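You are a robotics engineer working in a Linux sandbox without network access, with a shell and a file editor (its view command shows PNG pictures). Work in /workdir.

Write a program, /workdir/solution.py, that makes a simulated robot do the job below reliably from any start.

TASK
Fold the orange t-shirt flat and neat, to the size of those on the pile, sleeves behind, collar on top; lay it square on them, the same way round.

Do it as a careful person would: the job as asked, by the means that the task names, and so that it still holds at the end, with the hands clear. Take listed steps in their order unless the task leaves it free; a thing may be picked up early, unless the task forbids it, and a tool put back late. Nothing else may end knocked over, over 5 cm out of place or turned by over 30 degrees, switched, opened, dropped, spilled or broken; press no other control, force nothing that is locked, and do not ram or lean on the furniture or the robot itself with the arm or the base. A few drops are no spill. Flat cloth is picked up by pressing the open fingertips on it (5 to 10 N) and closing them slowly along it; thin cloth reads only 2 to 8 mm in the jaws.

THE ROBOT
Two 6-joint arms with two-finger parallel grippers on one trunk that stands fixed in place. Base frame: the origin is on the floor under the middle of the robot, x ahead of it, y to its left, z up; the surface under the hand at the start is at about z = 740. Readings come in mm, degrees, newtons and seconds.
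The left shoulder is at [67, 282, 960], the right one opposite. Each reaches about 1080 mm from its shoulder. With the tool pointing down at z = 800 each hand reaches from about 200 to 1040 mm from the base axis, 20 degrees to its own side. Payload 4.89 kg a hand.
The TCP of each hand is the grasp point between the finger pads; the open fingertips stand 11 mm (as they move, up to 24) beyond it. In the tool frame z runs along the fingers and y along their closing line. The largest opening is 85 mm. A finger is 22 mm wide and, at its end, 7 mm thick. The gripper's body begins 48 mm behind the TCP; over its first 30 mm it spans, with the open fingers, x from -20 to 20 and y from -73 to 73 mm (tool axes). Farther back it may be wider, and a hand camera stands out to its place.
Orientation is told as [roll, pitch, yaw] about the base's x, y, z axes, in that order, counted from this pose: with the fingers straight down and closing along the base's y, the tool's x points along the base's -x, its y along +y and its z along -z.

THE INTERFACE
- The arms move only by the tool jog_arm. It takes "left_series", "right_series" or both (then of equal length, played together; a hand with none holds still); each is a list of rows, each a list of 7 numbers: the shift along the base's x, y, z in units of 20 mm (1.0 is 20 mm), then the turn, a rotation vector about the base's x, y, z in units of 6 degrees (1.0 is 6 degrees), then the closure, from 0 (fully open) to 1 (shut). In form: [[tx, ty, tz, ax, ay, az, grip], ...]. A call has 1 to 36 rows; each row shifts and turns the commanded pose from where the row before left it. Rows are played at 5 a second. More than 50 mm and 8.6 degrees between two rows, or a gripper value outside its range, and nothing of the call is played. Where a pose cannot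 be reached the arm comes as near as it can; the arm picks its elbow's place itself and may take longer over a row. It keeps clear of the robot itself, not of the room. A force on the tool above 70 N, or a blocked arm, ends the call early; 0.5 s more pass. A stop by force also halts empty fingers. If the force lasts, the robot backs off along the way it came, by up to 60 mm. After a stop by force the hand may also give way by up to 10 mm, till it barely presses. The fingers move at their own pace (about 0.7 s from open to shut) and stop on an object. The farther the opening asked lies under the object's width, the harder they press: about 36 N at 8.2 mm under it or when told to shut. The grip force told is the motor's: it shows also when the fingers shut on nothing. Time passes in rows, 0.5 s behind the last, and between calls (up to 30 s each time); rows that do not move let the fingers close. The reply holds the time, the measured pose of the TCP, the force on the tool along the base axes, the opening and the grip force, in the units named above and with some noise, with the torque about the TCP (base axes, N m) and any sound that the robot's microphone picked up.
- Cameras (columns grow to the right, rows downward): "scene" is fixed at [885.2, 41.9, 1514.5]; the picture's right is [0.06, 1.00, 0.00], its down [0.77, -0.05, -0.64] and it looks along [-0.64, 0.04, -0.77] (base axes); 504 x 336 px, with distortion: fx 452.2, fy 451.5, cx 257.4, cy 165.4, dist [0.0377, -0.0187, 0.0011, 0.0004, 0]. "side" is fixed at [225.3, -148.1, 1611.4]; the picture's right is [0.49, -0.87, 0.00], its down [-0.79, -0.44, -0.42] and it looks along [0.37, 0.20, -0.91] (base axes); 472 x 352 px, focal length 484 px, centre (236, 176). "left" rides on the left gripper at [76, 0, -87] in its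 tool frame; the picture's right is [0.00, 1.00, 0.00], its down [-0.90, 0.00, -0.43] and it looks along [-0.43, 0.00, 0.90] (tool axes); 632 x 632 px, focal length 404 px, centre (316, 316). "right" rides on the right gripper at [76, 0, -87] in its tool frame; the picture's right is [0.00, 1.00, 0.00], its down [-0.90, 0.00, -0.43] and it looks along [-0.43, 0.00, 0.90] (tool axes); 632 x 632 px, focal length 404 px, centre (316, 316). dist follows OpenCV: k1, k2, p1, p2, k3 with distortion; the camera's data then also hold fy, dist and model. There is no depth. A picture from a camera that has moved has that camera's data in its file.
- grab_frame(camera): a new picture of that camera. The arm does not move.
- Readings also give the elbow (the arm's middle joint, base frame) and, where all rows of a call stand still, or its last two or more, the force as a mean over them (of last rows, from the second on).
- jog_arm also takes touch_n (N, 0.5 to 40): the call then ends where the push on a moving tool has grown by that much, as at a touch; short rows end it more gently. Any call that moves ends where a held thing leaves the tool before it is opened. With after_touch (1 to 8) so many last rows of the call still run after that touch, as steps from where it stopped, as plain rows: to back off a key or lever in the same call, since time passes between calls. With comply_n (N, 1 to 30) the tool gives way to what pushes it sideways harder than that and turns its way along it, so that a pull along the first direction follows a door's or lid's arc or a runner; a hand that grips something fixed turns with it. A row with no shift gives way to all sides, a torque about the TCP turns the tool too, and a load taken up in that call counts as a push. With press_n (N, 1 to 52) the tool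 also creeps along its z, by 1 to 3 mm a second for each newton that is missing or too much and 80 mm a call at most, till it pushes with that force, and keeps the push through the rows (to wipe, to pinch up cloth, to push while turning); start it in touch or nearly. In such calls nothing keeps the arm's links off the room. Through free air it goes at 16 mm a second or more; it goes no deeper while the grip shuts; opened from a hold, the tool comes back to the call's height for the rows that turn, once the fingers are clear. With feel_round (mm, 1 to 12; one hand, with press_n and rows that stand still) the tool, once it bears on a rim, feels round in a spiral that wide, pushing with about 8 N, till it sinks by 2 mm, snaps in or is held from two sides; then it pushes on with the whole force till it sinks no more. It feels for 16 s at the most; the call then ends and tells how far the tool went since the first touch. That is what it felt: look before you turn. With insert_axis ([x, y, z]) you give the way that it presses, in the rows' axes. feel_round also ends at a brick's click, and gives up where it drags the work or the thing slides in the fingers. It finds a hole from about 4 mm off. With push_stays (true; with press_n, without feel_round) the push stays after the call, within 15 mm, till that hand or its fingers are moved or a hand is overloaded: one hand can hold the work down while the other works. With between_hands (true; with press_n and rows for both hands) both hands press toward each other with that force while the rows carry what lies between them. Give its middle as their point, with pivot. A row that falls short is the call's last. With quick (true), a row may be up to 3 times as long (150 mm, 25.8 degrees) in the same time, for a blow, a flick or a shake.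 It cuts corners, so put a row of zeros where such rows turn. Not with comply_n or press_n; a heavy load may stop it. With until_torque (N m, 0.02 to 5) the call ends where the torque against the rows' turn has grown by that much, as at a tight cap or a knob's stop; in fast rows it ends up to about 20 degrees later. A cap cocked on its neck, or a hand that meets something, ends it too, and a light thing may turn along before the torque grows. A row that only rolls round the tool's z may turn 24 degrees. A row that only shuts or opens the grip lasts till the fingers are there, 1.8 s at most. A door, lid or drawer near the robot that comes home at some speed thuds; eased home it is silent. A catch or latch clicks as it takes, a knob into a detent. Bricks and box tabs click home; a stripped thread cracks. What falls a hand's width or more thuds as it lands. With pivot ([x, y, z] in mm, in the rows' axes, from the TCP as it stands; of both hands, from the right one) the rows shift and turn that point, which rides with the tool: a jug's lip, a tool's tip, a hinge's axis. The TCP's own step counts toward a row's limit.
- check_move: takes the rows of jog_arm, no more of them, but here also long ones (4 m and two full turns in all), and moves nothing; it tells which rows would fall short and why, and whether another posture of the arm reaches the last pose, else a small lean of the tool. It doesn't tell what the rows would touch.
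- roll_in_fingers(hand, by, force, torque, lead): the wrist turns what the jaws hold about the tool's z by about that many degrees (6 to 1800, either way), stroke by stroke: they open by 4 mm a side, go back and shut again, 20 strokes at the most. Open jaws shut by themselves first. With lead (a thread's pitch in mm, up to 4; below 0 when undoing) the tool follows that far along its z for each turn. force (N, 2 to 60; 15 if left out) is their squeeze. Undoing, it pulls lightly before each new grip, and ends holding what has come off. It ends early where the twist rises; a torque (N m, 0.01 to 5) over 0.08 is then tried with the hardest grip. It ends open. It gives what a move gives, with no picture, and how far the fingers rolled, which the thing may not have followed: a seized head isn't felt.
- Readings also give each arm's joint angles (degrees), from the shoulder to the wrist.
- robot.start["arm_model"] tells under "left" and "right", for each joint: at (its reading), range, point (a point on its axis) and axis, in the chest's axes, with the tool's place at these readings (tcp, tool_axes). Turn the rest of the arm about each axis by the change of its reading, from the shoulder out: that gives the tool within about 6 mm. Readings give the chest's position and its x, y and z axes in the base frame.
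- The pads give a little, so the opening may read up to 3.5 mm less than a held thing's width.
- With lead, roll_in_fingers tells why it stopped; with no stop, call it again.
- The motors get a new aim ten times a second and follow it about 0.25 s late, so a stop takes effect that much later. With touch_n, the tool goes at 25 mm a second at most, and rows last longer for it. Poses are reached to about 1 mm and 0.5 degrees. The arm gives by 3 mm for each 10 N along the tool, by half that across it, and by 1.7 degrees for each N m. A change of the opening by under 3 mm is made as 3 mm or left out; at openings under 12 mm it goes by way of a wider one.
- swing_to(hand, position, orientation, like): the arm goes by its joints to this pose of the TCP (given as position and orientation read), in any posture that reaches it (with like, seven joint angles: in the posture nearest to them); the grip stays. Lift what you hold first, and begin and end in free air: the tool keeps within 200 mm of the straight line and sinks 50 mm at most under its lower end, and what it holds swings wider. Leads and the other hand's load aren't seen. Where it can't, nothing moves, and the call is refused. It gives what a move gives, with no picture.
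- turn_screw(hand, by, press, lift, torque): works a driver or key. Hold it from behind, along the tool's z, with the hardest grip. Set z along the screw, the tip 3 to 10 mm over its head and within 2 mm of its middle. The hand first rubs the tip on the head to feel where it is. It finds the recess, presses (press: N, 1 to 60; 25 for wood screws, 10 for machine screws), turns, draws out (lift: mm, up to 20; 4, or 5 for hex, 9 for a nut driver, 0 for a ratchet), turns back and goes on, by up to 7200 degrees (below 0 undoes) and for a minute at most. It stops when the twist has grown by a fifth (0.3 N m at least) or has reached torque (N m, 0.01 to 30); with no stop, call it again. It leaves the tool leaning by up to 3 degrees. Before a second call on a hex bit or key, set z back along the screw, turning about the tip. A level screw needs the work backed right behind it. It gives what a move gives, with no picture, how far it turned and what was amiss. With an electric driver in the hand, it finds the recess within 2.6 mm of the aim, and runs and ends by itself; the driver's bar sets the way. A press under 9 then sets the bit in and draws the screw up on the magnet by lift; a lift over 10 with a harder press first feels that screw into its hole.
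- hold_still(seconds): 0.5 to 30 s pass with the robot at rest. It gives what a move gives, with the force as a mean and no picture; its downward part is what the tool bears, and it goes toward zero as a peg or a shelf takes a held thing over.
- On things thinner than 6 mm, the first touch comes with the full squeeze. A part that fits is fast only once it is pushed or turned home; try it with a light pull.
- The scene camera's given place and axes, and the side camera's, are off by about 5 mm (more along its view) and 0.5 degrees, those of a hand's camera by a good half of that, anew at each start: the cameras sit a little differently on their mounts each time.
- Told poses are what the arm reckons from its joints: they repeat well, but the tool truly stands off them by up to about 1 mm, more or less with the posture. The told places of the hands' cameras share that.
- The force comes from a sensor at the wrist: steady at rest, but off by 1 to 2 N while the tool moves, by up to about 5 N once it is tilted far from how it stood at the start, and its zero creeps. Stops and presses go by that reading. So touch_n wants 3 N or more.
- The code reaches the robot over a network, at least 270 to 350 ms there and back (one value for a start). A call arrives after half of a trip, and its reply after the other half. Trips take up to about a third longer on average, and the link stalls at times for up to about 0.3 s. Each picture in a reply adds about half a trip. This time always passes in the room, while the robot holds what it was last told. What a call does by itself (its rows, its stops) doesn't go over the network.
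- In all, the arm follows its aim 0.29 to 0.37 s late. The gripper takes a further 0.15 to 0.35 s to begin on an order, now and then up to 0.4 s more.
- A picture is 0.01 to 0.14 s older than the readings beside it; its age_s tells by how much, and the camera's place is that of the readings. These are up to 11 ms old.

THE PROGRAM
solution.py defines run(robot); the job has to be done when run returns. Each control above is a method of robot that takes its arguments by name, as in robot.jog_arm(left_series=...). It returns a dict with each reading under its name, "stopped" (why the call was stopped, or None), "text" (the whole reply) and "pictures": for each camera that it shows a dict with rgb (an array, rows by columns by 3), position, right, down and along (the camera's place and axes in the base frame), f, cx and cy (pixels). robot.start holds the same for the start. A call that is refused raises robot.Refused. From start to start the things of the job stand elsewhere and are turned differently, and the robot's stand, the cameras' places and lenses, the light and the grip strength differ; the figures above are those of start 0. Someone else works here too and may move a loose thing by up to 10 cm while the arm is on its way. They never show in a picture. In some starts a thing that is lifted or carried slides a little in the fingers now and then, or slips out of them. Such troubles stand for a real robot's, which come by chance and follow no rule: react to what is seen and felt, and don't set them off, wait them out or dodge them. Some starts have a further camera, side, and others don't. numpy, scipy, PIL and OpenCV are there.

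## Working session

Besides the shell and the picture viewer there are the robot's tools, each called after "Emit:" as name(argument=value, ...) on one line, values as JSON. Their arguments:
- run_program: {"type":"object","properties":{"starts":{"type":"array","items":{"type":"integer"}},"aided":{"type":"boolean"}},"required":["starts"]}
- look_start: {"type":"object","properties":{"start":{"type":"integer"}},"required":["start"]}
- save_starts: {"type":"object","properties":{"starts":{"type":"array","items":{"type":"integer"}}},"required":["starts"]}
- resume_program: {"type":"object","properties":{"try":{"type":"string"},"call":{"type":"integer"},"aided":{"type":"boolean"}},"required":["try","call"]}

Start 0 reads:
t: 0.0
left_position: [598.9, 311.2, 979.2]
left_orientation: [0.0, 0.0, 0.1]
left_ft_force: [0.0, 0.0, 0.0]
left_moment: [0.0, 0.0, 0.0]
left_width: 85.2
left_grasp_force: 0.1
left_joint angles: [-2.7, 10.0, 0.0, 103.6, 113.7, 90.0, -2.6]
left_elbow: [134.0, 417.0, 1378.1]
right_position: [530.9, -181.0, 1036.3]
right_orientation: [0.0, -0.1, 0.0]
right_ft_force: [0.0, 0.0, 0.0]
right_moment: [0.0, 0.0, 0.0]
right_width: 85.2
right_grasp_force: 0.2
right_joint angles: [12.2, 4.4, 0.0, 101.2, 105.7, 90.0, 12.2]
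right_elbow: [90.9, -406.3, 1383.8]
chest position: [0.1, 0.0, 960.1]
chest axes: [[1.0, 0.0, 0.0], [0.0, 1.0, 0.0], [0.0, 0.0, 1.0]]
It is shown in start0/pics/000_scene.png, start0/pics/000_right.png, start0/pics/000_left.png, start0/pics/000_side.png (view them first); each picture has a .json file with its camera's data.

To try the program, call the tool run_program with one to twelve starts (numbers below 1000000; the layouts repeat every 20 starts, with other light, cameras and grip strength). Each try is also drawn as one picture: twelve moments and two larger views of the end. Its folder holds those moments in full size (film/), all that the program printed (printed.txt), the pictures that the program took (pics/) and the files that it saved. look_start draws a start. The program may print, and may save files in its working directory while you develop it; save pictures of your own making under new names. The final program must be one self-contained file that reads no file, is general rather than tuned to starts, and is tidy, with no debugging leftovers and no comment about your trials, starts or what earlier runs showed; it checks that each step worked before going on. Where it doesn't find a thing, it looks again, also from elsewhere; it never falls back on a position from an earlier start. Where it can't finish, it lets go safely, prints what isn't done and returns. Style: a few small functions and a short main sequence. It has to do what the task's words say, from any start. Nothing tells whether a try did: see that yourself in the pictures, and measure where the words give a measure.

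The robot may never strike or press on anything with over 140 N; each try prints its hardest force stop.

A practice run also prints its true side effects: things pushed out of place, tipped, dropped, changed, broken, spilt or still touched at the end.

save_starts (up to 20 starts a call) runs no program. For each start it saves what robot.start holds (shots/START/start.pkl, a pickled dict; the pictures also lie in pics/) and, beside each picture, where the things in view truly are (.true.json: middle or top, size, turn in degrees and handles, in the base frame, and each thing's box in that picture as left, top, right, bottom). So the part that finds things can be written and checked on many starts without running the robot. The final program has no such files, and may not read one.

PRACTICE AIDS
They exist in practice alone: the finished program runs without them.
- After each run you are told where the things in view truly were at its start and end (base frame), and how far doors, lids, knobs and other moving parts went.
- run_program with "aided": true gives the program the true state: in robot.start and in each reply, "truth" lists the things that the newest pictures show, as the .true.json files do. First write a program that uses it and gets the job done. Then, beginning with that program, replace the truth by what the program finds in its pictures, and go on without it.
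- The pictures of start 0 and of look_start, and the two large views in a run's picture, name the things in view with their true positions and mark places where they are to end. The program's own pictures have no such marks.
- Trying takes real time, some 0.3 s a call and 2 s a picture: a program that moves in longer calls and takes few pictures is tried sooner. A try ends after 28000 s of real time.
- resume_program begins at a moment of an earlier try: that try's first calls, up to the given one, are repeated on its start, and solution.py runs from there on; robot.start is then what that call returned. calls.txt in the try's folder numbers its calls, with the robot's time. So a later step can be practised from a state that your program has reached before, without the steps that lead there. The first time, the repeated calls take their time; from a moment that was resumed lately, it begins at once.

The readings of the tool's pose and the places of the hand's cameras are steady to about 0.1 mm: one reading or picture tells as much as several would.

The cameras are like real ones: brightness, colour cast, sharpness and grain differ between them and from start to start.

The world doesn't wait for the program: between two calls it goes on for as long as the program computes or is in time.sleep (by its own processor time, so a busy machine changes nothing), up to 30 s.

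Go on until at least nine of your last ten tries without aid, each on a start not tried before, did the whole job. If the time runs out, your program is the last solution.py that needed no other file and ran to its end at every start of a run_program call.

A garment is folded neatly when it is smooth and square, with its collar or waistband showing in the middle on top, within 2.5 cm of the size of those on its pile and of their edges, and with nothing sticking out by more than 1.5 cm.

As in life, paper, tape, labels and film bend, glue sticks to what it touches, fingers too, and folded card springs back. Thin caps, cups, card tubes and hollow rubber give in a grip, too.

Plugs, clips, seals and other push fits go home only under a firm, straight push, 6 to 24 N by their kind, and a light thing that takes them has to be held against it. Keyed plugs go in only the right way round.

```bash
cd /workdir; ls -laR . | head -50; cat start0/pics/*.json; nproc; free -g; python3 -c "import sys; print(sys.version)"; pip list 2>/dev/null
```

```text
.:
total 16
drwxr-xr-x  4 agent agent 4096 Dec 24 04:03 .
drwxr-xr-x 22 root  root  4096 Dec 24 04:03 ..
drwxr-xr-x  2 agent agent 4096 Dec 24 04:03 pics
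drwxr-xr-x  3 agent agent 4096 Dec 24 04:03 start0

./pics:
total 8
drwxr-xr-x 2 agent agent 4096 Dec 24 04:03 .
drwxr-xr-x 4 agent agent 4096 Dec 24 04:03 ..

./start0:
total 12
drwxr-xr-x 3 agent agent 4096 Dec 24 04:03 .
drwxr-xr-x 4 agent agent 4096 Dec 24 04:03 ..
drwxr-xr-x 2 agent agent 4096 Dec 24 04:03 pics

./start0/pics:
total 1504
drwxr-xr-x 2 agent agent   4096 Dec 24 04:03 .
drwxr-xr-x 3 agent agent   4096 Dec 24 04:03 ..
-rw-r--r-- 1 agent agent    194 Jan  1  1970 000_left.json
-rw-r--r-- 1 agent agent 429802 Jan  1  1970 000_left.png
-rw-r--r-- 1 agent agent    195 Jan  1  1970 000_right.json
-rw-r--r-- 1 agent agent 613860 Jan  1  1970 000_right.png
-rw-r--r-- 1 agent agent    272 Jan  1  1970 000_scene.json
-rw-r--r-- 1 agent agent 230859 Jan  1  1970 000_scene.png
-rw-r--r-- 1 agent agent    195 Jan  1  1970 000_side.json
-rw-r--r-- 1 agent agent 236394 Jan  1  1970 000_side.png
{"position": [522.8, 311.0, 1065.2], "right": [-0.0016, 1.0, -0.0014], "down": [0.9024, 0.002, 0.4308], "along": [0.4308, -0.0006, -0.9024], "f": 404.4, "cx": 316.0, "cy": 316.0, "age_s": 0.039}{"position": [455.4, -181.0, 1123.1], "right": [0.0001, 1.0, -0.0009], "down": [0.9022, 0.0003, 0.4314], "along": [0.4314, -0.0009, -0.9022], "f": 404.4, "cx": 316.0, "cy": 316.0, "age_s": 0.026}{"position": [885.2, 41.9, 1514.5], "right": [0.0601, 0.9982, 0.0], "down": [0.7682, -0.0463, -0.6386], "along": [-0.6374, 0.0384, -0.7696], "f": 452.2, "cx": 257.4, "cy": 165.4, "fy": 451.5, "dist": [0.0377, -0.0187, 0.0011, 0.0004, 0], "model": "radial", "age_s": 0.049}{"position": [225.3, -148.1, 1611.4], "right": [0.4859, -0.874, 0.0], "down": [-0.7924, -0.4406, -0.4219], "along": [0.3687, 0.205, -0.9067], "f": 483.6, "cx": 236.0, "cy": 176.0, "age_s": 0.087}2
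               total        used        free      shared  buff/cache   available
Mem:               3           0           3           0           0           3
Swap:              0           0           0
3.13.15 (main, Aug  5 2026, 12:25:43) [GCC 15.3.0]
```

View /workdir/start0/pics/000_scene.png

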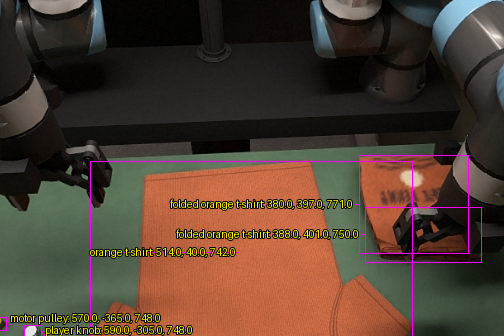

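View /workdir/start0/pics/000_right.png

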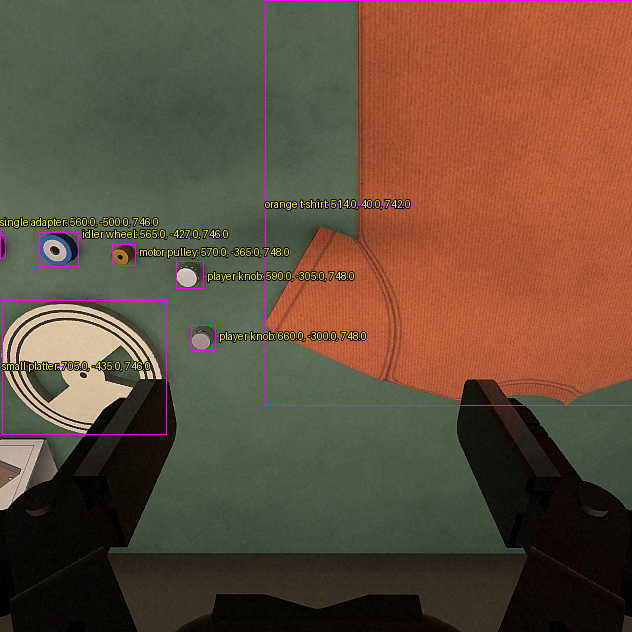

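View /workdir/start0/pics/000_left.png

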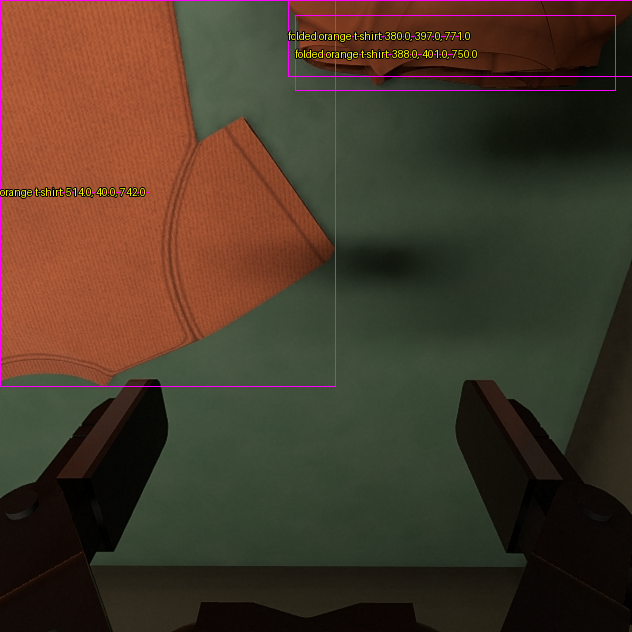

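View /workdir/start0/pics/000_side.png

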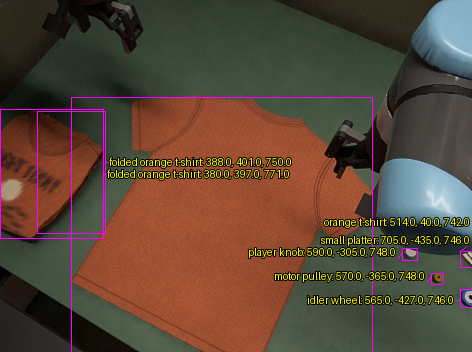

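Emit:
save_starts(starts=[0,1,2,3,4,5,6,7,8,9,10,11,12,13,14,15,16,17,18,19])

```text
shots/0: start.pkl, pics/000_scene.true.json, pics/000_right.true.json, pics/000_left.true.json, pics/000_side.true.json
shots/1: start.pkl, pics/000_scene.true.json, pics/000_right.true.json, pics/000_left.true.json, pics/000_side.true.json
shots/2: start.pkl, pics/000_scene.true.json, pics/000_right.true.json, pics/000_left.true.json, pics/000_side.true.json
shots/3: start.pkl, pics/000_scene.true.json, pics/000_right.true.json, pics/000_left.true.json, pics/000_side.true.json
shots/4: start.pkl, pics/000_scene.true.json, pics/000_right.true.json, pics/000_left.true.json, pics/000_side.true.json
shots/5: start.pkl, pics/000_scene.true.json, pics/000_right.true.json, pics/000_left.true.json, pics/000_side.true.json
shots/6: start.pkl, pics/000_scene.true.json, pics/000_right.true.json, pics/000_left.true.json, pics/000_side.true.json
shots/7: start.pkl, pics/000_scene.true.json, pics/000_right.true.json, pics/000_left.true.json, pics/000_side.true.json
shots/8: start.pkl, pics/000_scene.true.json, pics/000_right.true.json, pics/000_left.true.json, pics/000_side.true.json
shots/9: start.pkl, pics/000_scene.true.json, pics/000_right.true.json, pics/000_left.true.json, pics/000_side.true.json
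shots/10: start.pkl, pics/000_scene.true.json, pics/000_right.true.json, pics/000_left.true.json, pics/000_side.true.json
shots/11: start.pkl, pics/000_scene.true.json, pics/000_right.true.json, pics/000_left.true.json, pics/000_side.true.json
shots/12: start.pkl, pics/000_scene.true.json, pics/000_right.true.json, pics/000_left.true.json, pics/000_side.true.json
shots/13: start.pkl, pics/000_scene.true.json, pics/000_right.true.json, pics/000_left.true.json, pics/000_side.true.json
shots/14: start.pkl, pics/000_scene.true.json, pics/000_right.true.json, pics/000_left.true.json, pics/000_side.true.json
shots/15: start.pkl, pics/000_scene.true.json, pics/000_right.true.json, pics/000_left.true.json, pics/000_side.true.json
shots/16: start.pkl, pics/000_scene.true.json, pics/000_right.true.json, pics/000_left.true.json, pics/000_side.true.json
shots/17: start.pkl, pics/000_scene.true.json, pics/000_right.true.json, pics/000_left.true.json, pics/000_side.true.json
shots/18: start.pkl, pics/000_scene.true.json, pics/000_right.true.json, pics/000_left.true.json, pics/000_side.true.json
shots/19: start.pkl, pics/000_scene.true.json, pics/000_right.true.json, pics/000_left.true.json, pics/000_side.true.json
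```

Emit:
look_start(start=1)

```text
t: 0.0
left_position: [576.7, 478.3, 1078.1]
left_orientation: [0.0, 0.0, 0.0]
left_ft_force: [0.0, 0.0, 0.0]
left_moment: [0.0, 0.0, 0.0]
left_width: 85.2
left_grasp_force: 0.1
left_joint angles: [-21.4, 2.2, 0.0, 97.4, 99.5, 90.0, -21.4]
left_elbow: [76.9, 419.0, 1385.1]
right_position: [641.3, -111.5, 1016.7]
right_orientation: [0.0, 0.0, 0.0]
right_ft_force: [0.0, 0.0, 0.0]
right_moment: [0.0, 0.0, 0.0]
right_width: 85.2
right_grasp_force: 0.2
right_joint angles: [16.2, 22.6, 0.0, 81.2, 103.9, 90.0, 16.2]
right_elbow: [215.1, -368.0, 1352.0]
chest position: [0.1, -0.0, 959.8]
chest axes: [[1.0, 0.0, 0.0], [0.0, 1.0, 0.0], [0.0, 0.0, 1.0]]
pictures: runs/002_start1/pics/000_scene.png, runs/002_start1/pics/000_right.png, runs/002_start1/pics/000_left.png, runs/002_start1/pics/000_side.png
```

```bash
cd /workdir; ls shots/0 shots/0/pics; cat shots/0/pics/000_side.true.json; echo; python3 -c "
import pickle,numpy as np
s=pickle.load(open('shots/0/start.pkl','rb'))
for k,v in s.items():
    if k=='pictures':
        for c,p in v.items(): print(c,{a:(b if a!='rgb' else b.shape) for a,b in p.items()})
    else: print(k,repr(v))
"
python3 -c "
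import json,glob
for i in range(20):
    d={}
    for f in glob.glob(f'shots/{i}/pics/*.true.json'):
        j=json.load(open(f))
        L=j if isinstance(j,list) else j.get('things',j)
        print(i,f,L) if i==1 else None
"
```

```text
shots/0:
pics
start.pkl

shots/0/pics:
000_left.json
000_left.png
000_left.true.json
000_right.json
000_right.png
000_right.true.json
000_scene.json
000_scene.png
000_scene.true.json
000_side.json
000_side.png
000_side.true.json
{"time_s": 0.0, "things": [{"name": "orange t-shirt", "centre": [514.0, 40.0, 742.0], "corners": [[245.0, 209.0, 743.0], [264.0, -155.0, 742.0], [655.0, -227.0, 743.0], [626.0, 321.0, 743.0]], "top_z": 747.0, "own_corners": [[264.0, -155.0, 742.0], [245.0, 209.0, 743.0], [626.0, 321.0, 743.0], [655.0, -227.0, 743.0]], "lies_open": 1.0, "neck": [738.0, 52.0, 742.0], "box": [71, 97, 372, 352]}, {"name": "folded orange t-shirt", "centre": [380.0, 397.0, 771.0], "size": [215.0, 244.0, 21.0], "yaw": -89.0, "tilt": 0, "foot_top_z": [761.0, 781.0], "box": [0, 109, 103, 238]}, {"name": "player knob", "centre": [590.0, -305.0, 748.0], "size": [21.0, 21.0, 17.0], "yaw": -90.0, "tilt": 0, "foot_top_z": [740.0, 757.0], "box": [402, 248, 417, 260]}, {"name": "folded orange t-shirt", "centre": [388.0, 401.0, 750.0], "size": [215.0, 244.0, 21.0], "yaw": -92.0, "tilt": 0, "foot_top_z": [738.0, 762.0], "box": [37, 111, 105, 233]}, {"name": "player knob", "centre": [660.0, -300.0, 748.0], "size": [21.0, 21.0, 17.0], "yaw": -90.0, "tilt": 0, "foot_top_z": [740.0, 757.0]}, {"name": "motor pulley", "centre": [570.0, -365.0, 748.0], "size": [15.0, 15.0, 16.0], "yaw": -90.0, "tilt": 0, "foot_top_z": [740.0, 756.0], "box": [431, 273, 443, 284]}, {"name": "idler wheel", "centre": [565.0, -427.0, 746.0], "size": [29.0, 29.0, 12.0], "yaw":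 -90.0, "tilt": 0, "foot_top_z": [740.0, 752.0], "box": [460, 289, 472, 307]}, {"name": "small platter", "centre": [705.0, -435.0, 746.0], "size": [168.0, 168.0, 12.0], "yaw": -80.0, "tilt": 0, "foot_top_z": [740.0, 752.0], "box": [460, 251, 472, 267]}, {"name": "single adapter", "centre": [560.0, -500.0, 746.0], "size": [37.0, 37.0, 12.0], "yaw": -90.0, "tilt": 0, "foot_top_z": [740.0, 752.0]}]}
stopped None
text 't: 0.0\nleft_position: [598.9, 311.2, 979.2]\nleft_orientation: [0.0, 0.0, 0.1]\nleft_ft_force: [0.0, 0.0, 0.0]\nleft_moment: [0.0, 0.0, 0.0]\nleft_width: 85.2\nleft_grasp_force: 0.1\nleft_joint angles: [-2.7, 10.0, 0.0, 103.6, 113.7, 90.0, -2.6]\nleft_elbow: [134.0, 417.0, 1378.1]\nright_position: [530.9, -181.0, 1036.3]\nright_orientation: [0.0, -0.1, 0.0]\nright_ft_force: [0.0, 0.0, 0.0]\nright_moment: [0.0, 0.0, 0.0]\nright_width: 85.2\nright_grasp_force: 0.2\nright_joint angles: [12.2, 4.4, 0.0, 101.2, 105.7, 90.0, 12.2]\nright_elbow: [90.9, -406.3, 1383.8]\nchest position: [0.1, 0.0, 960.1]\nchest axes: [[1.0, 0.0, 0.0], [0.0, 1.0, 0.0], [0.0, 0.0, 1.0]]'
t 0.0
left_position [598.9, 311.2, 979.2]
left_orientation [0.0, 0.0, 0.1]
left_ft_force [0.0, 0.0, 0.0]
left_moment [0.0, 0.0, 0.0]
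left_width 85.2
left_grasp_force 0.1
left_joint angles [-2.7, 10.0, 0.0, 103.6, 113.7, 90.0, -2.6]
left_elbow [134.0, 417.0, 1378.1]
right_position [530.9, -181.0, 1036.3]
right_orientation [0.0, -0.1, 0.0]
right_ft_force [0.0, 0.0, 0.0]
right_moment [0.0, 0.0, 0.0]
right_width 85.2
right_grasp_force 0.2
right_joint angles [12.2, 4.4, 0.0, 101.2, 105.7, 90.0, 12.2]
right_elbow [90.9, -406.3, 1383.8]
chest position [0.1, 0.0, 960.1]
chest axes [[1.0, 0.0, 0.0], [0.0, 1.0, 0.0], [0.0, 0.0, 1.0]]
scene {'position': array([ 885.2,   41.9, 1514.5]), 'right': array([0.0601, 0.9982, 0.    ]), 'down': array([ 0.7682, -0.0463, -0.6386]), 'along': array([-0.6374,  0.0384, -0.7696]), 'f': 452.2, 'cx': 257.4, 'cy': 165.4, 'fy': 451.5, 'dist': array([ 0.0377, -0.0187,  0.0011,  0.0004,  0.    ]), 'model': 'radial', 'age_s': 0.049, 'rgb': (336, 504, 3)}
right {'position': array([ 455.4, -181. , 1123.1]), 'right': array([ 1.e-04,  1.e+00, -9.e-04]), 'down': array([9.022e-01, 3.000e-04, 4.314e-01]), 'along': array([ 4.314e-01, -9.000e-04, -9.022e-01]), 'f': 404.4, 'cx': 316.0, 'cy': 316.0, 'age_s': 0.026, 'rgb': (632, 632, 3)}
left {'position': array([ 522.8,  311. , 1065.2]), 'right': array([-0.0016,  1.    , -0.0014]), 'down': array([0.9024, 0.002 , 0.4308]), 'along': array([ 4.308e-01, -6.000e-04, -9.024e-01]), 'f': 404.4, 'cx': 316.0, 'cy': 316.0, 'age_s': 0.039, 'rgb': (632, 632, 3)}
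side {'position': array([ 225.3, -148.1, 1611.4]), 'right': array([ 0.4859, -0.874 ,  0.    ]), 'down': array([-0.7924, -0.4406, -0.4219]), 'along': array([ 0.3687,  0.205 , -0.9067]), 'f': 483.6, 'cx': 236.0, 'cy': 176.0, 'age_s': 0.087, 'rgb': (352, 472, 3)}
arm_model {'left': {'at': [-2.7, 10.04, 0.0, 103.64, 113.71, 89.98, -2.62], 'range': [[-170.0, 170.0], [-95.0, 112.0], [0.0, 0.0], [2.0, 164.0], [-66.0, 273.0], [-170.0, 170.0], [-175.0, 175.0]], 'point': [[60.0, 420.0, 0.0], [66.5, 282.2, 0.0], [66.5, 282.2, 0.0], [134.3, 416.5, 418.5], [492.9, 433.4, 261.1], [498.9, 306.6, 261.1], [598.9, 311.3, 161.1]], 'axis': [[0.0, 0.0, -1.0], [-0.0472, 0.9989, 0.0], [0.0, 0.0, 0.0], [-0.0472, 0.9989, 0.0], [0.0472, -0.9989, 0.0], [0.9989, 0.0472, 0.0006], [-0.0006, 0.0003, 1.0]], 'slides': [False, False, False, False, False, False, False], 'tcp': [598.9, 311.2, 19.1], 'tool_axes': [[-1.0, -0.0015, -0.0006], [-0.0015, 1.0, -0.0003], [0.0006, -0.0003, -1.0]]}, 'right': {'at': [12.18, 4.43, 0.0, 101.16, 105.66, 90.0, 12.19], 'range': [[-170.0, 170.0], [-95.0, 112.0], [0.0, 0.0], [2.0, 164.0], [-66.0, 273.0], [-170.0, 170.0], [-175.0, 175.0]], 'point': [[60.0, -420.0, 0.0], [30.9, -285.1, 0.0], [30.9, -285.1, 0.0], [90.6, -406.2, 423.7], [459.7, -326.6, 318.4], [432.9, -202.4, 318.4], [530.7, -181.3, 218.5]], 'axis': [[0.0, 0.0, 1.0], [-0.211, 0.9775, 0.0], [0.0, 0.0, 0.0], [-0.211, 0.9775, 0.0], [0.211, -0.9775, 0.0], [-0.9775, -0.211, -0.0012], [0.0011, 0.0003, -1.0]], 'slides': [False, False, False, False, False, False, False], 'tcp': [530.9, -181.2, 76.4], 'tool_axes': [[-1.0, 0.0002, -0.0011], [0.0002, 1.0, 0.0003], [0.0011, 0.0003, -1.0]]}}
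1 shots/1/pics/000_side.true.json [{'name': 'orange t-shirt', 'centre': [564.0, 140.0, 742.0], 'corners': [[295.0, 309.0, 743.0], [314.0, -55.0, 742.0], [705.0, -127.0, 743.0], [676.0, 421.0, 743.0]], 'top_z': 747.0, 'own_corners': [[314.0, -55.0, 742.0], [295.0, 309.0, 743.0], [676.0, 421.0, 743.0], [705.0, -127.0, 743.0]], 'lies_open': 1.0, 'neck': [788.0, 152.0, 742.0], 'box': [142, 85, 388, 310]}, {'name': 'player knob', 'centre': [640.0, -205.0, 748.0], 'size': [21.0, 21.0, 17.0], 'yaw': -90.0, 'tilt': 0, 'foot_top_z': [740.0, 757.0], 'box': [417, 140, 430, 152]}, {'name': 'player knob', 'centre': [710.0, -200.0, 748.0], 'size': [21.0, 21.0, 17.0], 'yaw': -90.0, 'tilt': 0, 'foot_top_z': [740.0, 757.0], 'box': [410, 113, 422, 124]}, {'name': 'motor pulley', 'centre': [620.0, -265.0, 748.0], 'size': [15.0, 15.0, 16.0], 'yaw': -90.0, 'tilt': 0, 'foot_top_z': [740.0, 756.0], 'box': [447, 149, 457, 158]}, {'name': 'idler wheel', 'centre': [615.0, -327.0, 746.0], 'size': [29.0, 29.0, 12.0], 'yaw': -90.0, 'tilt': 0, 'foot_top_z': [740.0, 752.0]}, {'name': 'folded orange t-shirt', 'centre': [408.0, 487.0, 771.0], 'size': [215.0, 244.0, 21.0], 'yaw': -90.0, 'tilt': 0, 'foot_top_z': [761.0, 781.0], 'box': [49, 196, 155, 313]}, {'name': 'folded orange t-shirt', 'centre': [417.0, 490.0, 750.0], 'size': [215.0, 244.0, 21.0], 'yaw': -93.0, 'tilt': 0, 'foot_top_z': [738.0, 762.0], 'box': [49, 197, 155, 301]}, {'name': 'small platter', 'centre': [755.0, -335.0, 746.0], 'size': [168.0, 168.0, 12.0], 'yaw': -80.0, 'tilt': 0, 'foot_top_z': [740.0, 752.0], 'box': [433, 69, 472, 134]}, {'name': 'single adapter', 'centre': [610.0, -400.0, 746.0], 'size': [37.0, 37.0, 12.0], 'yaw': -90.0, 'tilt': 0, 'foot_top_z': [740.0, 752.0]}]
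1 shots/1/pics/000_scene.true.json [{'name': 'orange t-shirt', 'centre': [564.0, 140.0, 742.0], 'corners': [[295.0, 309.0, 743.0], [314.0, -55.0, 742.0], [705.0, -127.0, 743.0], [676.0, 421.0, 743.0]], 'top_z': 747.0, 'own_corners': [[314.0, -55.0, 742.0], [295.0, 309.0, 743.0], [676.0, 421.0, 743.0], [705.0, -127.0, 743.0]], 'lies_open': 1.0, 'neck': [788.0, 152.0, 742.0], 'box': [116, 177, 403, 338]}, {'name': 'player knob', 'centre': [640.0, -205.0, 748.0], 'size': [21.0, 21.0, 17.0], 'yaw': -90.0, 'tilt': 0, 'foot_top_z': [740.0, 757.0]}, {'name': 'player knob', 'centre': [710.0, -200.0, 748.0], 'size': [21.0, 21.0, 17.0], 'yaw': -90.0, 'tilt': 0, 'foot_top_z': [740.0, 757.0]}, {'name': 'motor pulley', 'centre': [620.0, -265.0, 748.0], 'size': [15.0, 15.0, 16.0], 'yaw': -90.0, 'tilt': 0, 'foot_top_z': [740.0, 756.0]}, {'name': 'idler wheel', 'centre': [615.0, -327.0, 746.0], 'size': [29.0, 29.0, 12.0], 'yaw': -90.0, 'tilt': 0, 'foot_top_z': [740.0, 752.0]}, {'name': 'folded orange t-shirt', 'centre': [408.0, 487.0, 771.0], 'size': [215.0, 244.0, 21.0], 'yaw': -90.0, 'tilt': 0, 'foot_top_z': [761.0, 781.0], 'box': [97, 149, 205, 219]}, {'name': 'folded orange t-shirt', 'centre': [417.0, 490.0, 750.0], 'size': [215.0, 244.0, 21.0], 'yaw': -93.0, 'tilt': 0, 'foot_top_z': [738.0, 762.0], 'box': [108, 156, 206, 222]}, {'name': 'small platter', 'centre': [755.0, -335.0, 746.0], 'size': [168.0, 168.0, 12.0], 'yaw': -80.0, 'tilt': 0, 'foot_top_z': [740.0, 752.0]}, {'name': 'single adapter', 'centre': [610.0, -400.0, 746.0], 'size': [37.0, 37.0, 12.0], 'yaw': -90.0, 'tilt': 0, 'foot_top_z': [740.0, 752.0]}]
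1 shots/1/pics/000_right.true.json [{'name': 'orange t-shirt', 'centre': [564.0, 140.0, 742.0], 'corners': [[295.0, 309.0, 743.0], [314.0, -55.0, 742.0], [705.0, -127.0, 743.0], [676.0, 421.0, 743.0]], 'top_z': 747.0, 'own_corners': [[314.0, -55.0, 742.0], [295.0, 309.0, 743.0], [676.0, 421.0, 743.0], [705.0, -127.0, 743.0]], 'lies_open': 1.0, 'neck': [788.0, 152.0, 742.0], 'box': [293, 0, 632, 375]}, {'name': 'player knob', 'centre': [640.0, -205.0, 748.0], 'size': [21.0, 21.0, 17.0], 'yaw': -90.0, 'tilt': 0, 'foot_top_z': [740.0, 757.0], 'box': [196, 204, 225, 232]}, {'name': 'player knob', 'centre': [710.0, -200.0, 748.0], 'size': [21.0, 21.0, 17.0], 'yaw': -90.0, 'tilt': 0, 'foot_top_z': [740.0, 757.0], 'box': [211, 279, 237, 306]}, {'name': 'motor pulley', 'centre': [620.0, -265.0, 748.0], 'size': [15.0, 15.0, 16.0], 'yaw': -90.0, 'tilt': 0, 'foot_top_z': [740.0, 756.0], 'box': [124, 184, 150, 206]}, {'name': 'idler wheel', 'centre': [615.0, -327.0, 746.0], 'size': [29.0, 29.0, 12.0], 'yaw': -90.0, 'tilt': 0, 'foot_top_z': [740.0, 752.0], 'box': [42, 169, 86, 208]}, {'name': 'folded orange t-shirt', 'centre': [408.0, 487.0, 771.0], 'size': [215.0, 244.0, 21.0], 'yaw': -90.0, 'tilt': 0, 'foot_top_z': [761.0, 781.0]}, {'name': 'folded orange t-shirt', 'centre': [417.0, 490.0, 750.0], 'size': [215.0, 244.0, 21.0], 'yaw': -93.0, 'tilt': 0, 'foot_top_z': [738.0, 762.0]}, {'name': 'small platter', 'centre': [755.0, -335.0, 746.0], 'size': [168.0, 168.0, 12.0], 'yaw': -80.0, 'tilt': 0, 'foot_top_z': [740.0, 752.0], 'box': [1, 250, 182, 406]}, {'name': 'single adapter', 'centre': [610.0, -400.0, 746.0], 'size': [37.0, 37.0, 12.0], 'yaw': -90.0, 'tilt': 0, 'foot_top_z': [740.0, 752.0], 'box': [0, 175, 5, 200]}]
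1 shots/1/pics/000_left.true.json [{'name': 'orange t-shirt', 'centre': [564.0, 140.0, 742.0], 'corners': [[295.0, 309.0, 743.0], [314.0, -55.0, 742.0], [705.0, -127.0, 743.0], [676.0, 421.0, 743.0]], 'top_z': 747.0, 'own_corners': [[314.0, -55.0, 742.0], [295.0, 309.0, 743.0], [676.0, 421.0, 743.0], [705.0, -127.0, 743.0]], 'lies_open': 1.0, 'neck': [788.0, 152.0, 742.0], 'box': [0, 0, 270, 393]}, {'name': 'player knob', 'centre': [640.0, -205.0, 748.0], 'size': [21.0, 21.0, 17.0], 'yaw': -90.0, 'tilt': 0, 'foot_top_z': [740.0, 757.0]}, {'name': 'player knob', 'centre': [710.0, -200.0, 748.0], 'size': [21.0, 21.0, 17.0], 'yaw': -90.0, 'tilt': 0, 'foot_top_z': [740.0, 757.0]}, {'name': 'motor pulley', 'centre': [620.0, -265.0, 748.0], 'size': [15.0, 15.0, 16.0], 'yaw': -90.0, 'tilt': 0, 'foot_top_z': [740.0, 756.0]}, {'name': 'idler wheel', 'centre': [615.0, -327.0, 746.0], 'size': [29.0, 29.0, 12.0], 'yaw': -90.0, 'tilt': 0, 'foot_top_z': [740.0, 752.0]}, {'name': 'folded orange t-shirt', 'centre': [408.0, 487.0, 771.0], 'size': [215.0, 244.0, 21.0], 'yaw': -90.0, 'tilt': 0, 'foot_top_z': [761.0, 781.0], 'box': [190, 0, 454, 156]}, {'name': 'folded orange t-shirt', 'centre': [417.0, 490.0, 750.0], 'size': [215.0, 244.0, 21.0], 'yaw': -93.0, 'tilt': 0, 'foot_top_z': [738.0, 762.0], 'box': [241, 4, 454, 162]}, {'name': 'small platter', 'centre': [755.0, -335.0, 746.0], 'size': [168.0, 168.0, 12.0], 'yaw': -80.0, 'tilt': 0, 'foot_top_z': [740.0, 752.0]}, {'name': 'single adapter', 'centre': [610.0, -400.0, 746.0], 'size': [37.0, 37.0, 12.0], 'yaw': -90.0, 'tilt': 0, 'foot_top_z': [740.0, 752.0]}]
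```

```bash
cd /workdir; cat > summ.py <<'E'
import json,glob,pickle,sys,numpy as np
from PIL import Image
ids=[int(a) for a in sys.argv[1:]] or range(20)
for i in ids:
    d={}
    for f in glob.glob(f'shots/{i}/pics/*.true.json'):
        for t in json.load(open(f))['things']:
            d[(t['name'],tuple(t['centre']))]=t
    s=pickle.load(open(f'shots/{i}/start.pkl','rb'))
    print(i,'L',s['left_position'],'R',s['right_position'],list(s['pictures']), 'scene',s['pictures']['scene']['position'])
    oth=[]
    for (n,c),t in d.items():
        if 'neck' in t:
            c_=np.array(t['own_corners']); h=c_[1]-c_[0]
            print('   ',n,c,'hem %.0f ang %.1f'%(np.linalg.norm(h),np.degrees(np.arctan2(-h[0],h[1]))),t['own_corners'],t['neck'])
        elif 'folded' in n: print('   ',n,c,t['size'],t['yaw'])
        else: oth.append((n[:6],int(c[0]),int(c[1])))
    print('    ',oth)
E
python3 summ.py
python3 -c "
from PIL import Image
import pickle
for cam,(w,h) in (('scene',(400,267)),('side',(400,298))):
    M=Image.new('RGB',(w*5,h*4))
    for i in range(20):
        s=pickle.load(open(f'shots/{i}/start.pkl','rb'))
        if cam in s['pictures']: M.paste(Image.fromarray(s['pictures'][cam]['rgb']).resize((w,h)),(i%5*w,i//5*h))
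    M.save(f'pics/all_{cam}.png')
"
```

```text
0 L [598.9, 311.2, 979.2] R [530.9, -181.0, 1036.3] ['scene', 'right', 'left', 'side'] scene [ 885.2   41.9 1514.5]
    orange t-shirt (514.0, 40.0, 742.0) hem 364 ang 3.0 [[264.0, -155.0, 742.0], [245.0, 209.0, 743.0], [626.0, 321.0, 743.0], [655.0, -227.0, 743.0]] [738.0, 52.0, 742.0]
    folded orange t-shirt (380.0, 397.0, 771.0) [215.0, 244.0, 21.0] -89.0
    folded orange t-shirt (388.0, 401.0, 750.0) [215.0, 244.0, 21.0] -92.0
     [('player', 590, -305), ('player', 660, -300), ('motor ', 570, -365), ('idler ', 565, -427), ('small ', 705, -435), ('single', 560, -500)]
1 L [576.7, 478.3, 1078.1] R [641.3, -111.5, 1016.7] ['scene', 'right', 'left', 'side'] scene [ 332.2 -346.8 1497. ]
    orange t-shirt (564.0, 140.0, 742.0) hem 364 ang 3.0 [[314.0, -55.0, 742.0], [295.0, 309.0, 743.0], [676.0, 421.0, 743.0], [705.0, -127.0, 743.0]] [788.0, 152.0, 742.0]
    folded orange t-shirt (408.0, 487.0, 771.0) [215.0, 244.0, 21.0] -90.0
    folded orange t-shirt (417.0, 490.0, 750.0) [215.0, 244.0, 21.0] -93.0
     [('player', 640, -205), ('player', 710, -200), ('motor ', 620, -265), ('idler ', 615, -327), ('small ', 755, -335), ('single', 610, -400)]
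2 L [604.8, 363.7, 1073.4] R [555.0, -214.4, 1031.1] ['scene', 'right', 'left', 'side'] scene [ 205.  -596.9 1329.5]
    orange t-shirt (514.0, 40.0, 742.0) hem 364 ang 3.0 [[264.0, -155.0, 742.0], [245.0, 209.0, 743.0], [626.0, 321.0, 743.0], [655.0, -227.0, 743.0]] [738.0, 52.0, 742.0]
    folded orange t-shirt (428.0, 422.0, 771.0) [215.0, 244.0, 21.0] -87.0
    folded orange t-shirt (438.0, 428.0, 750.0) [215.0, 244.0, 21.0] -90.0
     [('player', 590, -305), ('player', 660, -300), ('motor ', 570, -365), ('idler ', 565, -427), ('small ', 705, -435), ('single', 560, -500)]
3 L [687.6, 276.0, 1016.0] R [612.2, -146.9, 1001.1] ['scene', 'right', 'left', 'side'] scene [ 840.4  358.7 1519.2]
    orange t-shirt (514.0, 40.0, 742.0) hem 364 ang 3.0 [[264.0, -155.0, 742.0], [245.0, 209.0, 743.0], [626.0, 321.0, 743.0], [655.0, -227.0, 743.0]] [738.0, 52.0, 742.0]
    folded orange t-shirt (395.0, 400.0, 771.0) [215.0, 244.0, 21.0] -88.0
    folded orange t-shirt (403.0, 405.0, 750.0) [215.0, 244.0, 21.0] -91.0
     [('player', 590, -305), ('player', 660, -300), ('motor ', 570, -365), ('idler ', 565, -427), ('small ', 705, -435), ('single', 560, -500)]
4 L [671.1, 321.0, 977.2] R [598.5, -136.1, 987.7] ['scene', 'right', 'left', 'side'] scene [ 363.1 -334.  1540.7]
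    orange t-shirt (514.0, 41.0, 742.0) hem 364 ang 3.0 [[264.0, -155.0, 742.0], [245.0, 209.0, 743.0], [626.0, 322.0, 743.0], [655.0, -227.0, 743.0]] [738.0, 52.0, 742.0]
    folded orange t-shirt (390.0, 402.0, 771.0) [215.0, 244.0, 21.0] -78.0
    folded orange t-shirt (401.0, 414.0, 750.0) [215.0, 244.0, 21.0] -81.0
     [('player', 590, -305), ('player', 660, -300), ('motor ', 570, -365), ('idler ', 565, -427), ('small ', 705, -435), ('single', 560, -500)]
5 L [635.6, 309.5, 1007.7] R [542.2, -140.1, 1059.8] ['scene', 'right', 'left', 'side'] scene [ 965.1  -86.9 1440.2]
    orange t-shirt (564.0, 40.0, 742.0) hem 364 ang 3.0 [[314.0, -155.0, 742.0], [295.0, 209.0, 743.0], [676.0, 321.0, 743.0], [705.0, -227.0, 743.0]] [788.0, 52.0, 742.0]
    folded orange t-shirt (408.0, 360.0, 771.0) [215.0, 244.0, 21.0] -92.0
    folded orange t-shirt (417.0, 362.0, 750.0) [215.0, 244.0, 21.0] -94.0
     [('player', 640, -305), ('player', 710, -300), ('motor ', 620, -365), ('idler ', 615, -427)]
6 L [610.9, 353.5, 1028.0] R [529.9, -180.9, 1039.0] ['scene', 'right', 'left', 'side'] scene [ 915.2 -324.  1383.3]
    orange t-shirt (514.0, 40.0, 742.0) hem 364 ang 3.0 [[264.0, -155.0, 742.0], [245.0, 209.0, 743.0], [626.0, 321.0, 743.0], [655.0, -227.0, 743.0]] [738.0, 52.0, 742.0]
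    folded orange t-shirt (362.0, 366.0, 771.0) [215.0, 244.0, 21.0] -85.0
    folded orange t-shirt (374.0, 374.0, 750.0) [215.0, 244.0, 21.0] -88.0
     [('player', 590, -305), ('player', 660, -300), ('motor ', 570, -365), ('idler ', 565, -427), ('small ', 705, -435), ('single', 560, -500)]
7 L [616.9, 375.1, 1073.6] R [546.4, -125.7, 1074.2] ['scene', 'right', 'left', 'side'] scene [ 857.2 -323.5 1417.2]
    orange t-shirt (514.0, 40.0, 742.0) hem 364 ang 3.0 [[264.0, -155.0, 742.0], [245.0, 209.0, 743.0], [626.0, 321.0, 743.0], [655.0, -227.0, 743.0]] [738.0, 52.0, 742.0]
    folded orange t-shirt (400.0, 406.0, 771.0) [215.0, 244.0, 21.0] -85.0
    folded orange t-shirt (412.0, 414.0, 750.0) [215.0, 244.0, 21.0] -88.0
     [('player', 590, -305), ('player', 660, -300), ('motor ', 570, -365), ('idler ', 565, -427)]
8 L [517.9, 213.5, 1042.2] R [546.9, -124.1, 983.5] ['scene', 'right', 'left', 'side'] scene [ 817.2  216.2 1436.4]
    orange t-shirt (514.0, 40.0, 742.0) hem 364 ang 3.0 [[264.0, -155.0, 742.0], [245.0, 209.0, 743.0], [626.0, 321.0, 743.0], [655.0, -227.0, 743.0]] [738.0, 52.0, 742.0]
    folded orange t-shirt (373.0, 404.0, 771.0) [215.0, 244.0, 21.0] -87.0
    folded orange t-shirt (383.0, 411.0, 750.0) [215.0, 244.0, 21.0] -89.0
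     [('player', 590, -305), ('player', 660, -300), ('motor ', 570, -365), ('idler ', 565, -427), ('small ', 705, -435), ('single', 560, -500)]
9 L [695.4, 328.2, 1010.9] R [677.3, -190.1, 1017.1] ['scene', 'right', 'left', 'side'] scene [   86.5 -1049.3  1917.2]
    orange t-shirt (514.0, 40.0, 742.0) hem 364 ang 3.0 [[264.0, -155.0, 742.0], [245.0, 209.0, 743.0], [626.0, 321.0, 743.0], [655.0, -227.0, 743.0]] [738.0, 52.0, 742.0]
    folded orange t-shirt (364.0, 390.0, 771.0) [215.0, 244.0, 21.0] -90.0
    folded orange t-shirt (373.0, 393.0, 750.0) [215.0, 244.0, 21.0] -92.0
     [('player', 660, -300), ('player', 590, -305), ('motor ', 570, -365), ('small ', 705, -435), ('idler ', 565, -427), ('single', 560, -500)]
10 L [622.1, 294.0, 1054.7] R [605.0, -261.1, 1078.0] ['scene', 'right', 'left', 'side'] scene [ 316.4 -684.7 1300.3]
    orange t-shirt (514.0, 40.0, 742.0) hem 364 ang 3.0 [[264.0, -155.0, 742.0], [245.0, 209.0, 743.0], [626.0, 321.0, 743.0], [655.0, -227.0, 743.0]] [738.0, 52.0, 742.0]
    folded orange t-shirt (379.0, 393.0, 771.0) [215.0, 244.0, 21.0] -85.0
    folded orange t-shirt (391.0, 401.0, 750.0) [215.0, 244.0, 21.0] -88.0
     [('player', 590, -305), ('player', 660, -300), ('motor ', 570, -365), ('idler ', 565, -427), ('small ', 705, -435), ('single', 560, -500)]
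11 L [653.6, 302.9, 1007.0] R [513.1, -225.9, 995.4] ['scene', 'right', 'left', 'side'] scene [ 217.4 -451.5 1489.8]
    orange t-shirt (514.0, 40.0, 742.0) hem 364 ang 3.0 [[264.0, -155.0, 742.0], [245.0, 209.0, 743.0], [626.0, 321.0, 743.0], [655.0, -227.0, 743.0]] [738.0, 52.0, 742.0]
    folded orange t-shirt (381.0, 402.0, 771.0) [215.0, 244.0, 21.0] -81.0
    folded orange t-shirt (393.0, 414.0, 750.0) [215.0, 244.0, 21.0] -84.0
     [('player', 590, -305), ('motor ', 570, -365), ('player', 660, -300), ('idler ', 565, -427), ('single', 560, -500), ('small ', 705, -435)]
12 L [598.7, 308.2, 1071.2] R [636.4, -242.7, 1032.8] ['scene', 'right', 'left', 'side'] scene [ 924.2  345.1 1480.8]
    orange t-shirt (564.0, 40.0, 742.0) hem 364 ang 3.0 [[314.0, -155.0, 742.0], [295.0, 209.0, 743.0], [676.0, 321.0, 743.0], [705.0, -227.0, 743.0]] [788.0, 52.0, 742.0]
    folded orange t-shirt (419.0, 415.0, 771.0) [215.0, 244.0, 21.0] -95.0
    folded orange t-shirt (428.0, 413.0, 750.0) [215.0, 244.0, 21.0] -98.0
     [('player', 640, -305), ('player', 710, -300), ('motor ', 620, -365), ('idler ', 615, -427), ('small ', 755, -435), ('single', 610, -500)]
13 L [545.8, 433.5, 1058.6] R [554.1, -82.8, 1000.4] ['scene', 'right', 'left', 'side'] scene [ 866.6  512.3 1437.4]
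    orange t-shirt (514.0, 90.0, 742.0) hem 364 ang 3.0 [[264.0, -105.0, 742.0], [245.0, 259.0, 743.0], [626.0, 371.0, 743.0], [655.0, -177.0, 743.0]] [738.0, 102.0, 742.0]
    folded orange t-shirt (365.0, 470.0, 771.0) [215.0, 244.0, 21.0] -87.0
    folded orange t-shirt (375.0, 476.0, 750.0) [215.0, 244.0, 21.0] -90.0
     [('player', 590, -255), ('player', 660, -250), ('motor ', 570, -315), ('idler ', 565, -377), ('small ', 705, -385), ('single', 560, -450)]
14 L [634.6, 396.9, 987.0] R [530.2, -181.7, 1062.1] ['scene', 'right', 'left', 'side'] scene [ 912.1   76.3 1564.4]
    orange t-shirt (514.0, 40.0, 742.0) hem 364 ang 3.0 [[264.0, -155.0, 742.0], [245.0, 209.0, 743.0], [626.0, 321.0, 743.0], [655.0, -227.0, 743.0]] [738.0, 52.0, 742.0]
    folded orange t-shirt (368.0, 379.0, 771.0) [215.0, 244.0, 21.0] -82.0
    folded orange t-shirt (379.0, 389.0, 750.0) [215.0, 244.0, 21.0] -85.0
     [('player', 590, -305), ('player', 660, -300), ('motor ', 570, -365), ('idler ', 565, -427), ('small ', 705, -435), ('single', 560, -500)]
15 L [537.2, 261.4, 1027.4] R [595.3, -193.6, 1003.3] ['scene', 'right', 'left', 'side'] scene [ 894.1  -26.5 1490.6]
    orange t-shirt (514.0, 40.0, 742.0) hem 364 ang 3.0 [[264.0, -155.0, 742.0], [245.0, 209.0, 743.0], [626.0, 321.0, 743.0], [655.0, -227.0, 743.0]] [738.0, 52.0, 742.0]
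    folded orange t-shirt (399.0, 402.0, 771.0) [215.0, 244.0, 21.0] -87.0
    folded orange t-shirt (409.0, 408.0, 750.0) [215.0, 244.0, 21.0] -90.0
     [('player', 590, -305), ('player', 660, -300), ('motor ', 570, -365), ('idler ', 565, -427), ('small ', 705, -435)]
16 L [708.0, 360.5, 1017.8] R [667.9, -258.5, 1026.9] ['scene', 'right', 'left', 'side'] scene [-145.9 -697.1 1603.5]
    orange t-shirt (514.0, 40.0, 742.0) hem 364 ang 3.0 [[264.0, -155.0, 742.0], [245.0, 209.0, 743.0], [626.0, 321.0, 743.0], [655.0, -227.0, 743.0]] [738.0, 52.0, 742.0]
    folded orange t-shirt (389.0, 411.0, 771.0) [215.0, 244.0, 21.0] -94.0
    folded orange t-shirt (399.0, 410.0, 750.0) [215.0, 244.0, 21.0] -97.0
     [('player', 660, -300), ('player', 590, -305), ('motor ', 570, -365), ('small ', 705, -435), ('idler ', 565, -427), ('single', 560, -500)]
17 L [698.0, 399.6, 1017.9] R [605.0, -263.3, 1058.7] ['scene', 'right', 'left', 'side'] scene [ 822.3 -496.  1463.2]
    orange t-shirt (514.0, 40.0, 742.0) hem 364 ang 3.0 [[264.0, -155.0, 742.0], [245.0, 209.0, 743.0], [626.0, 321.0, 743.0], [655.0, -227.0, 743.0]] [738.0, 52.0, 742.0]
    folded orange t-shirt (360.0, 410.0, 771.0) [215.0, 244.0, 21.0] -91.0
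    folded orange t-shirt (369.0, 413.0, 750.0) [215.0, 244.0, 21.0] -93.0
     [('player', 590, -305), ('player', 660, -300), ('motor ', 570, -365), ('idler ', 565, -427), ('small ', 705, -435), ('single', 560, -500)]
18 L [694.2, 345.9, 1058.4] R [653.3, -268.1, 1017.8] ['scene', 'right', 'left', 'side'] scene [ 318.5 -600.4 1426.2]
    orange t-shirt (564.0, 40.0, 742.0) hem 364 ang 3.0 [[314.0, -155.0, 742.0], [295.0, 209.0, 743.0], [676.0, 321.0, 743.0], [705.0, -227.0, 743.0]] [788.0, 52.0, 742.0]
    folded orange t-shirt (430.0, 402.0, 771.0) [215.0, 244.0, 21.0] -89.0
    folded orange t-shirt (439.0, 407.0, 750.0) [215.0, 244.0, 21.0] -91.0
     [('player', 640, -305), ('player', 710, -300), ('motor ', 620, -365), ('idler ', 615, -427), ('small ', 755, -435), ('single', 610, -500)]
19 L [575.1, 364.4, 1053.8] R [671.6, -257.8, 985.9] ['scene', 'right', 'left', 'side'] scene [ 264.2 -631.9 1336.9]
    orange t-shirt (514.0, 40.0, 742.0) hem 364 ang 3.0 [[264.0, -155.0, 742.0], [245.0, 209.0, 743.0], [626.0, 321.0, 743.0], [655.0, -227.0, 743.0]] [738.0, 52.0, 742.0]
    folded orange t-shirt (392.0, 405.0, 771.0) [215.0, 244.0, 21.0] -85.0
    folded orange t-shirt (405.0, 414.0, 750.0) [215.0, 244.0, 21.0] -87.0
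     [('player', 660, -300), ('player', 590, -305), ('motor ', 570, -365), ('small ', 705, -435), ('idler ', 565, -427), ('single', 560, -500)]
```

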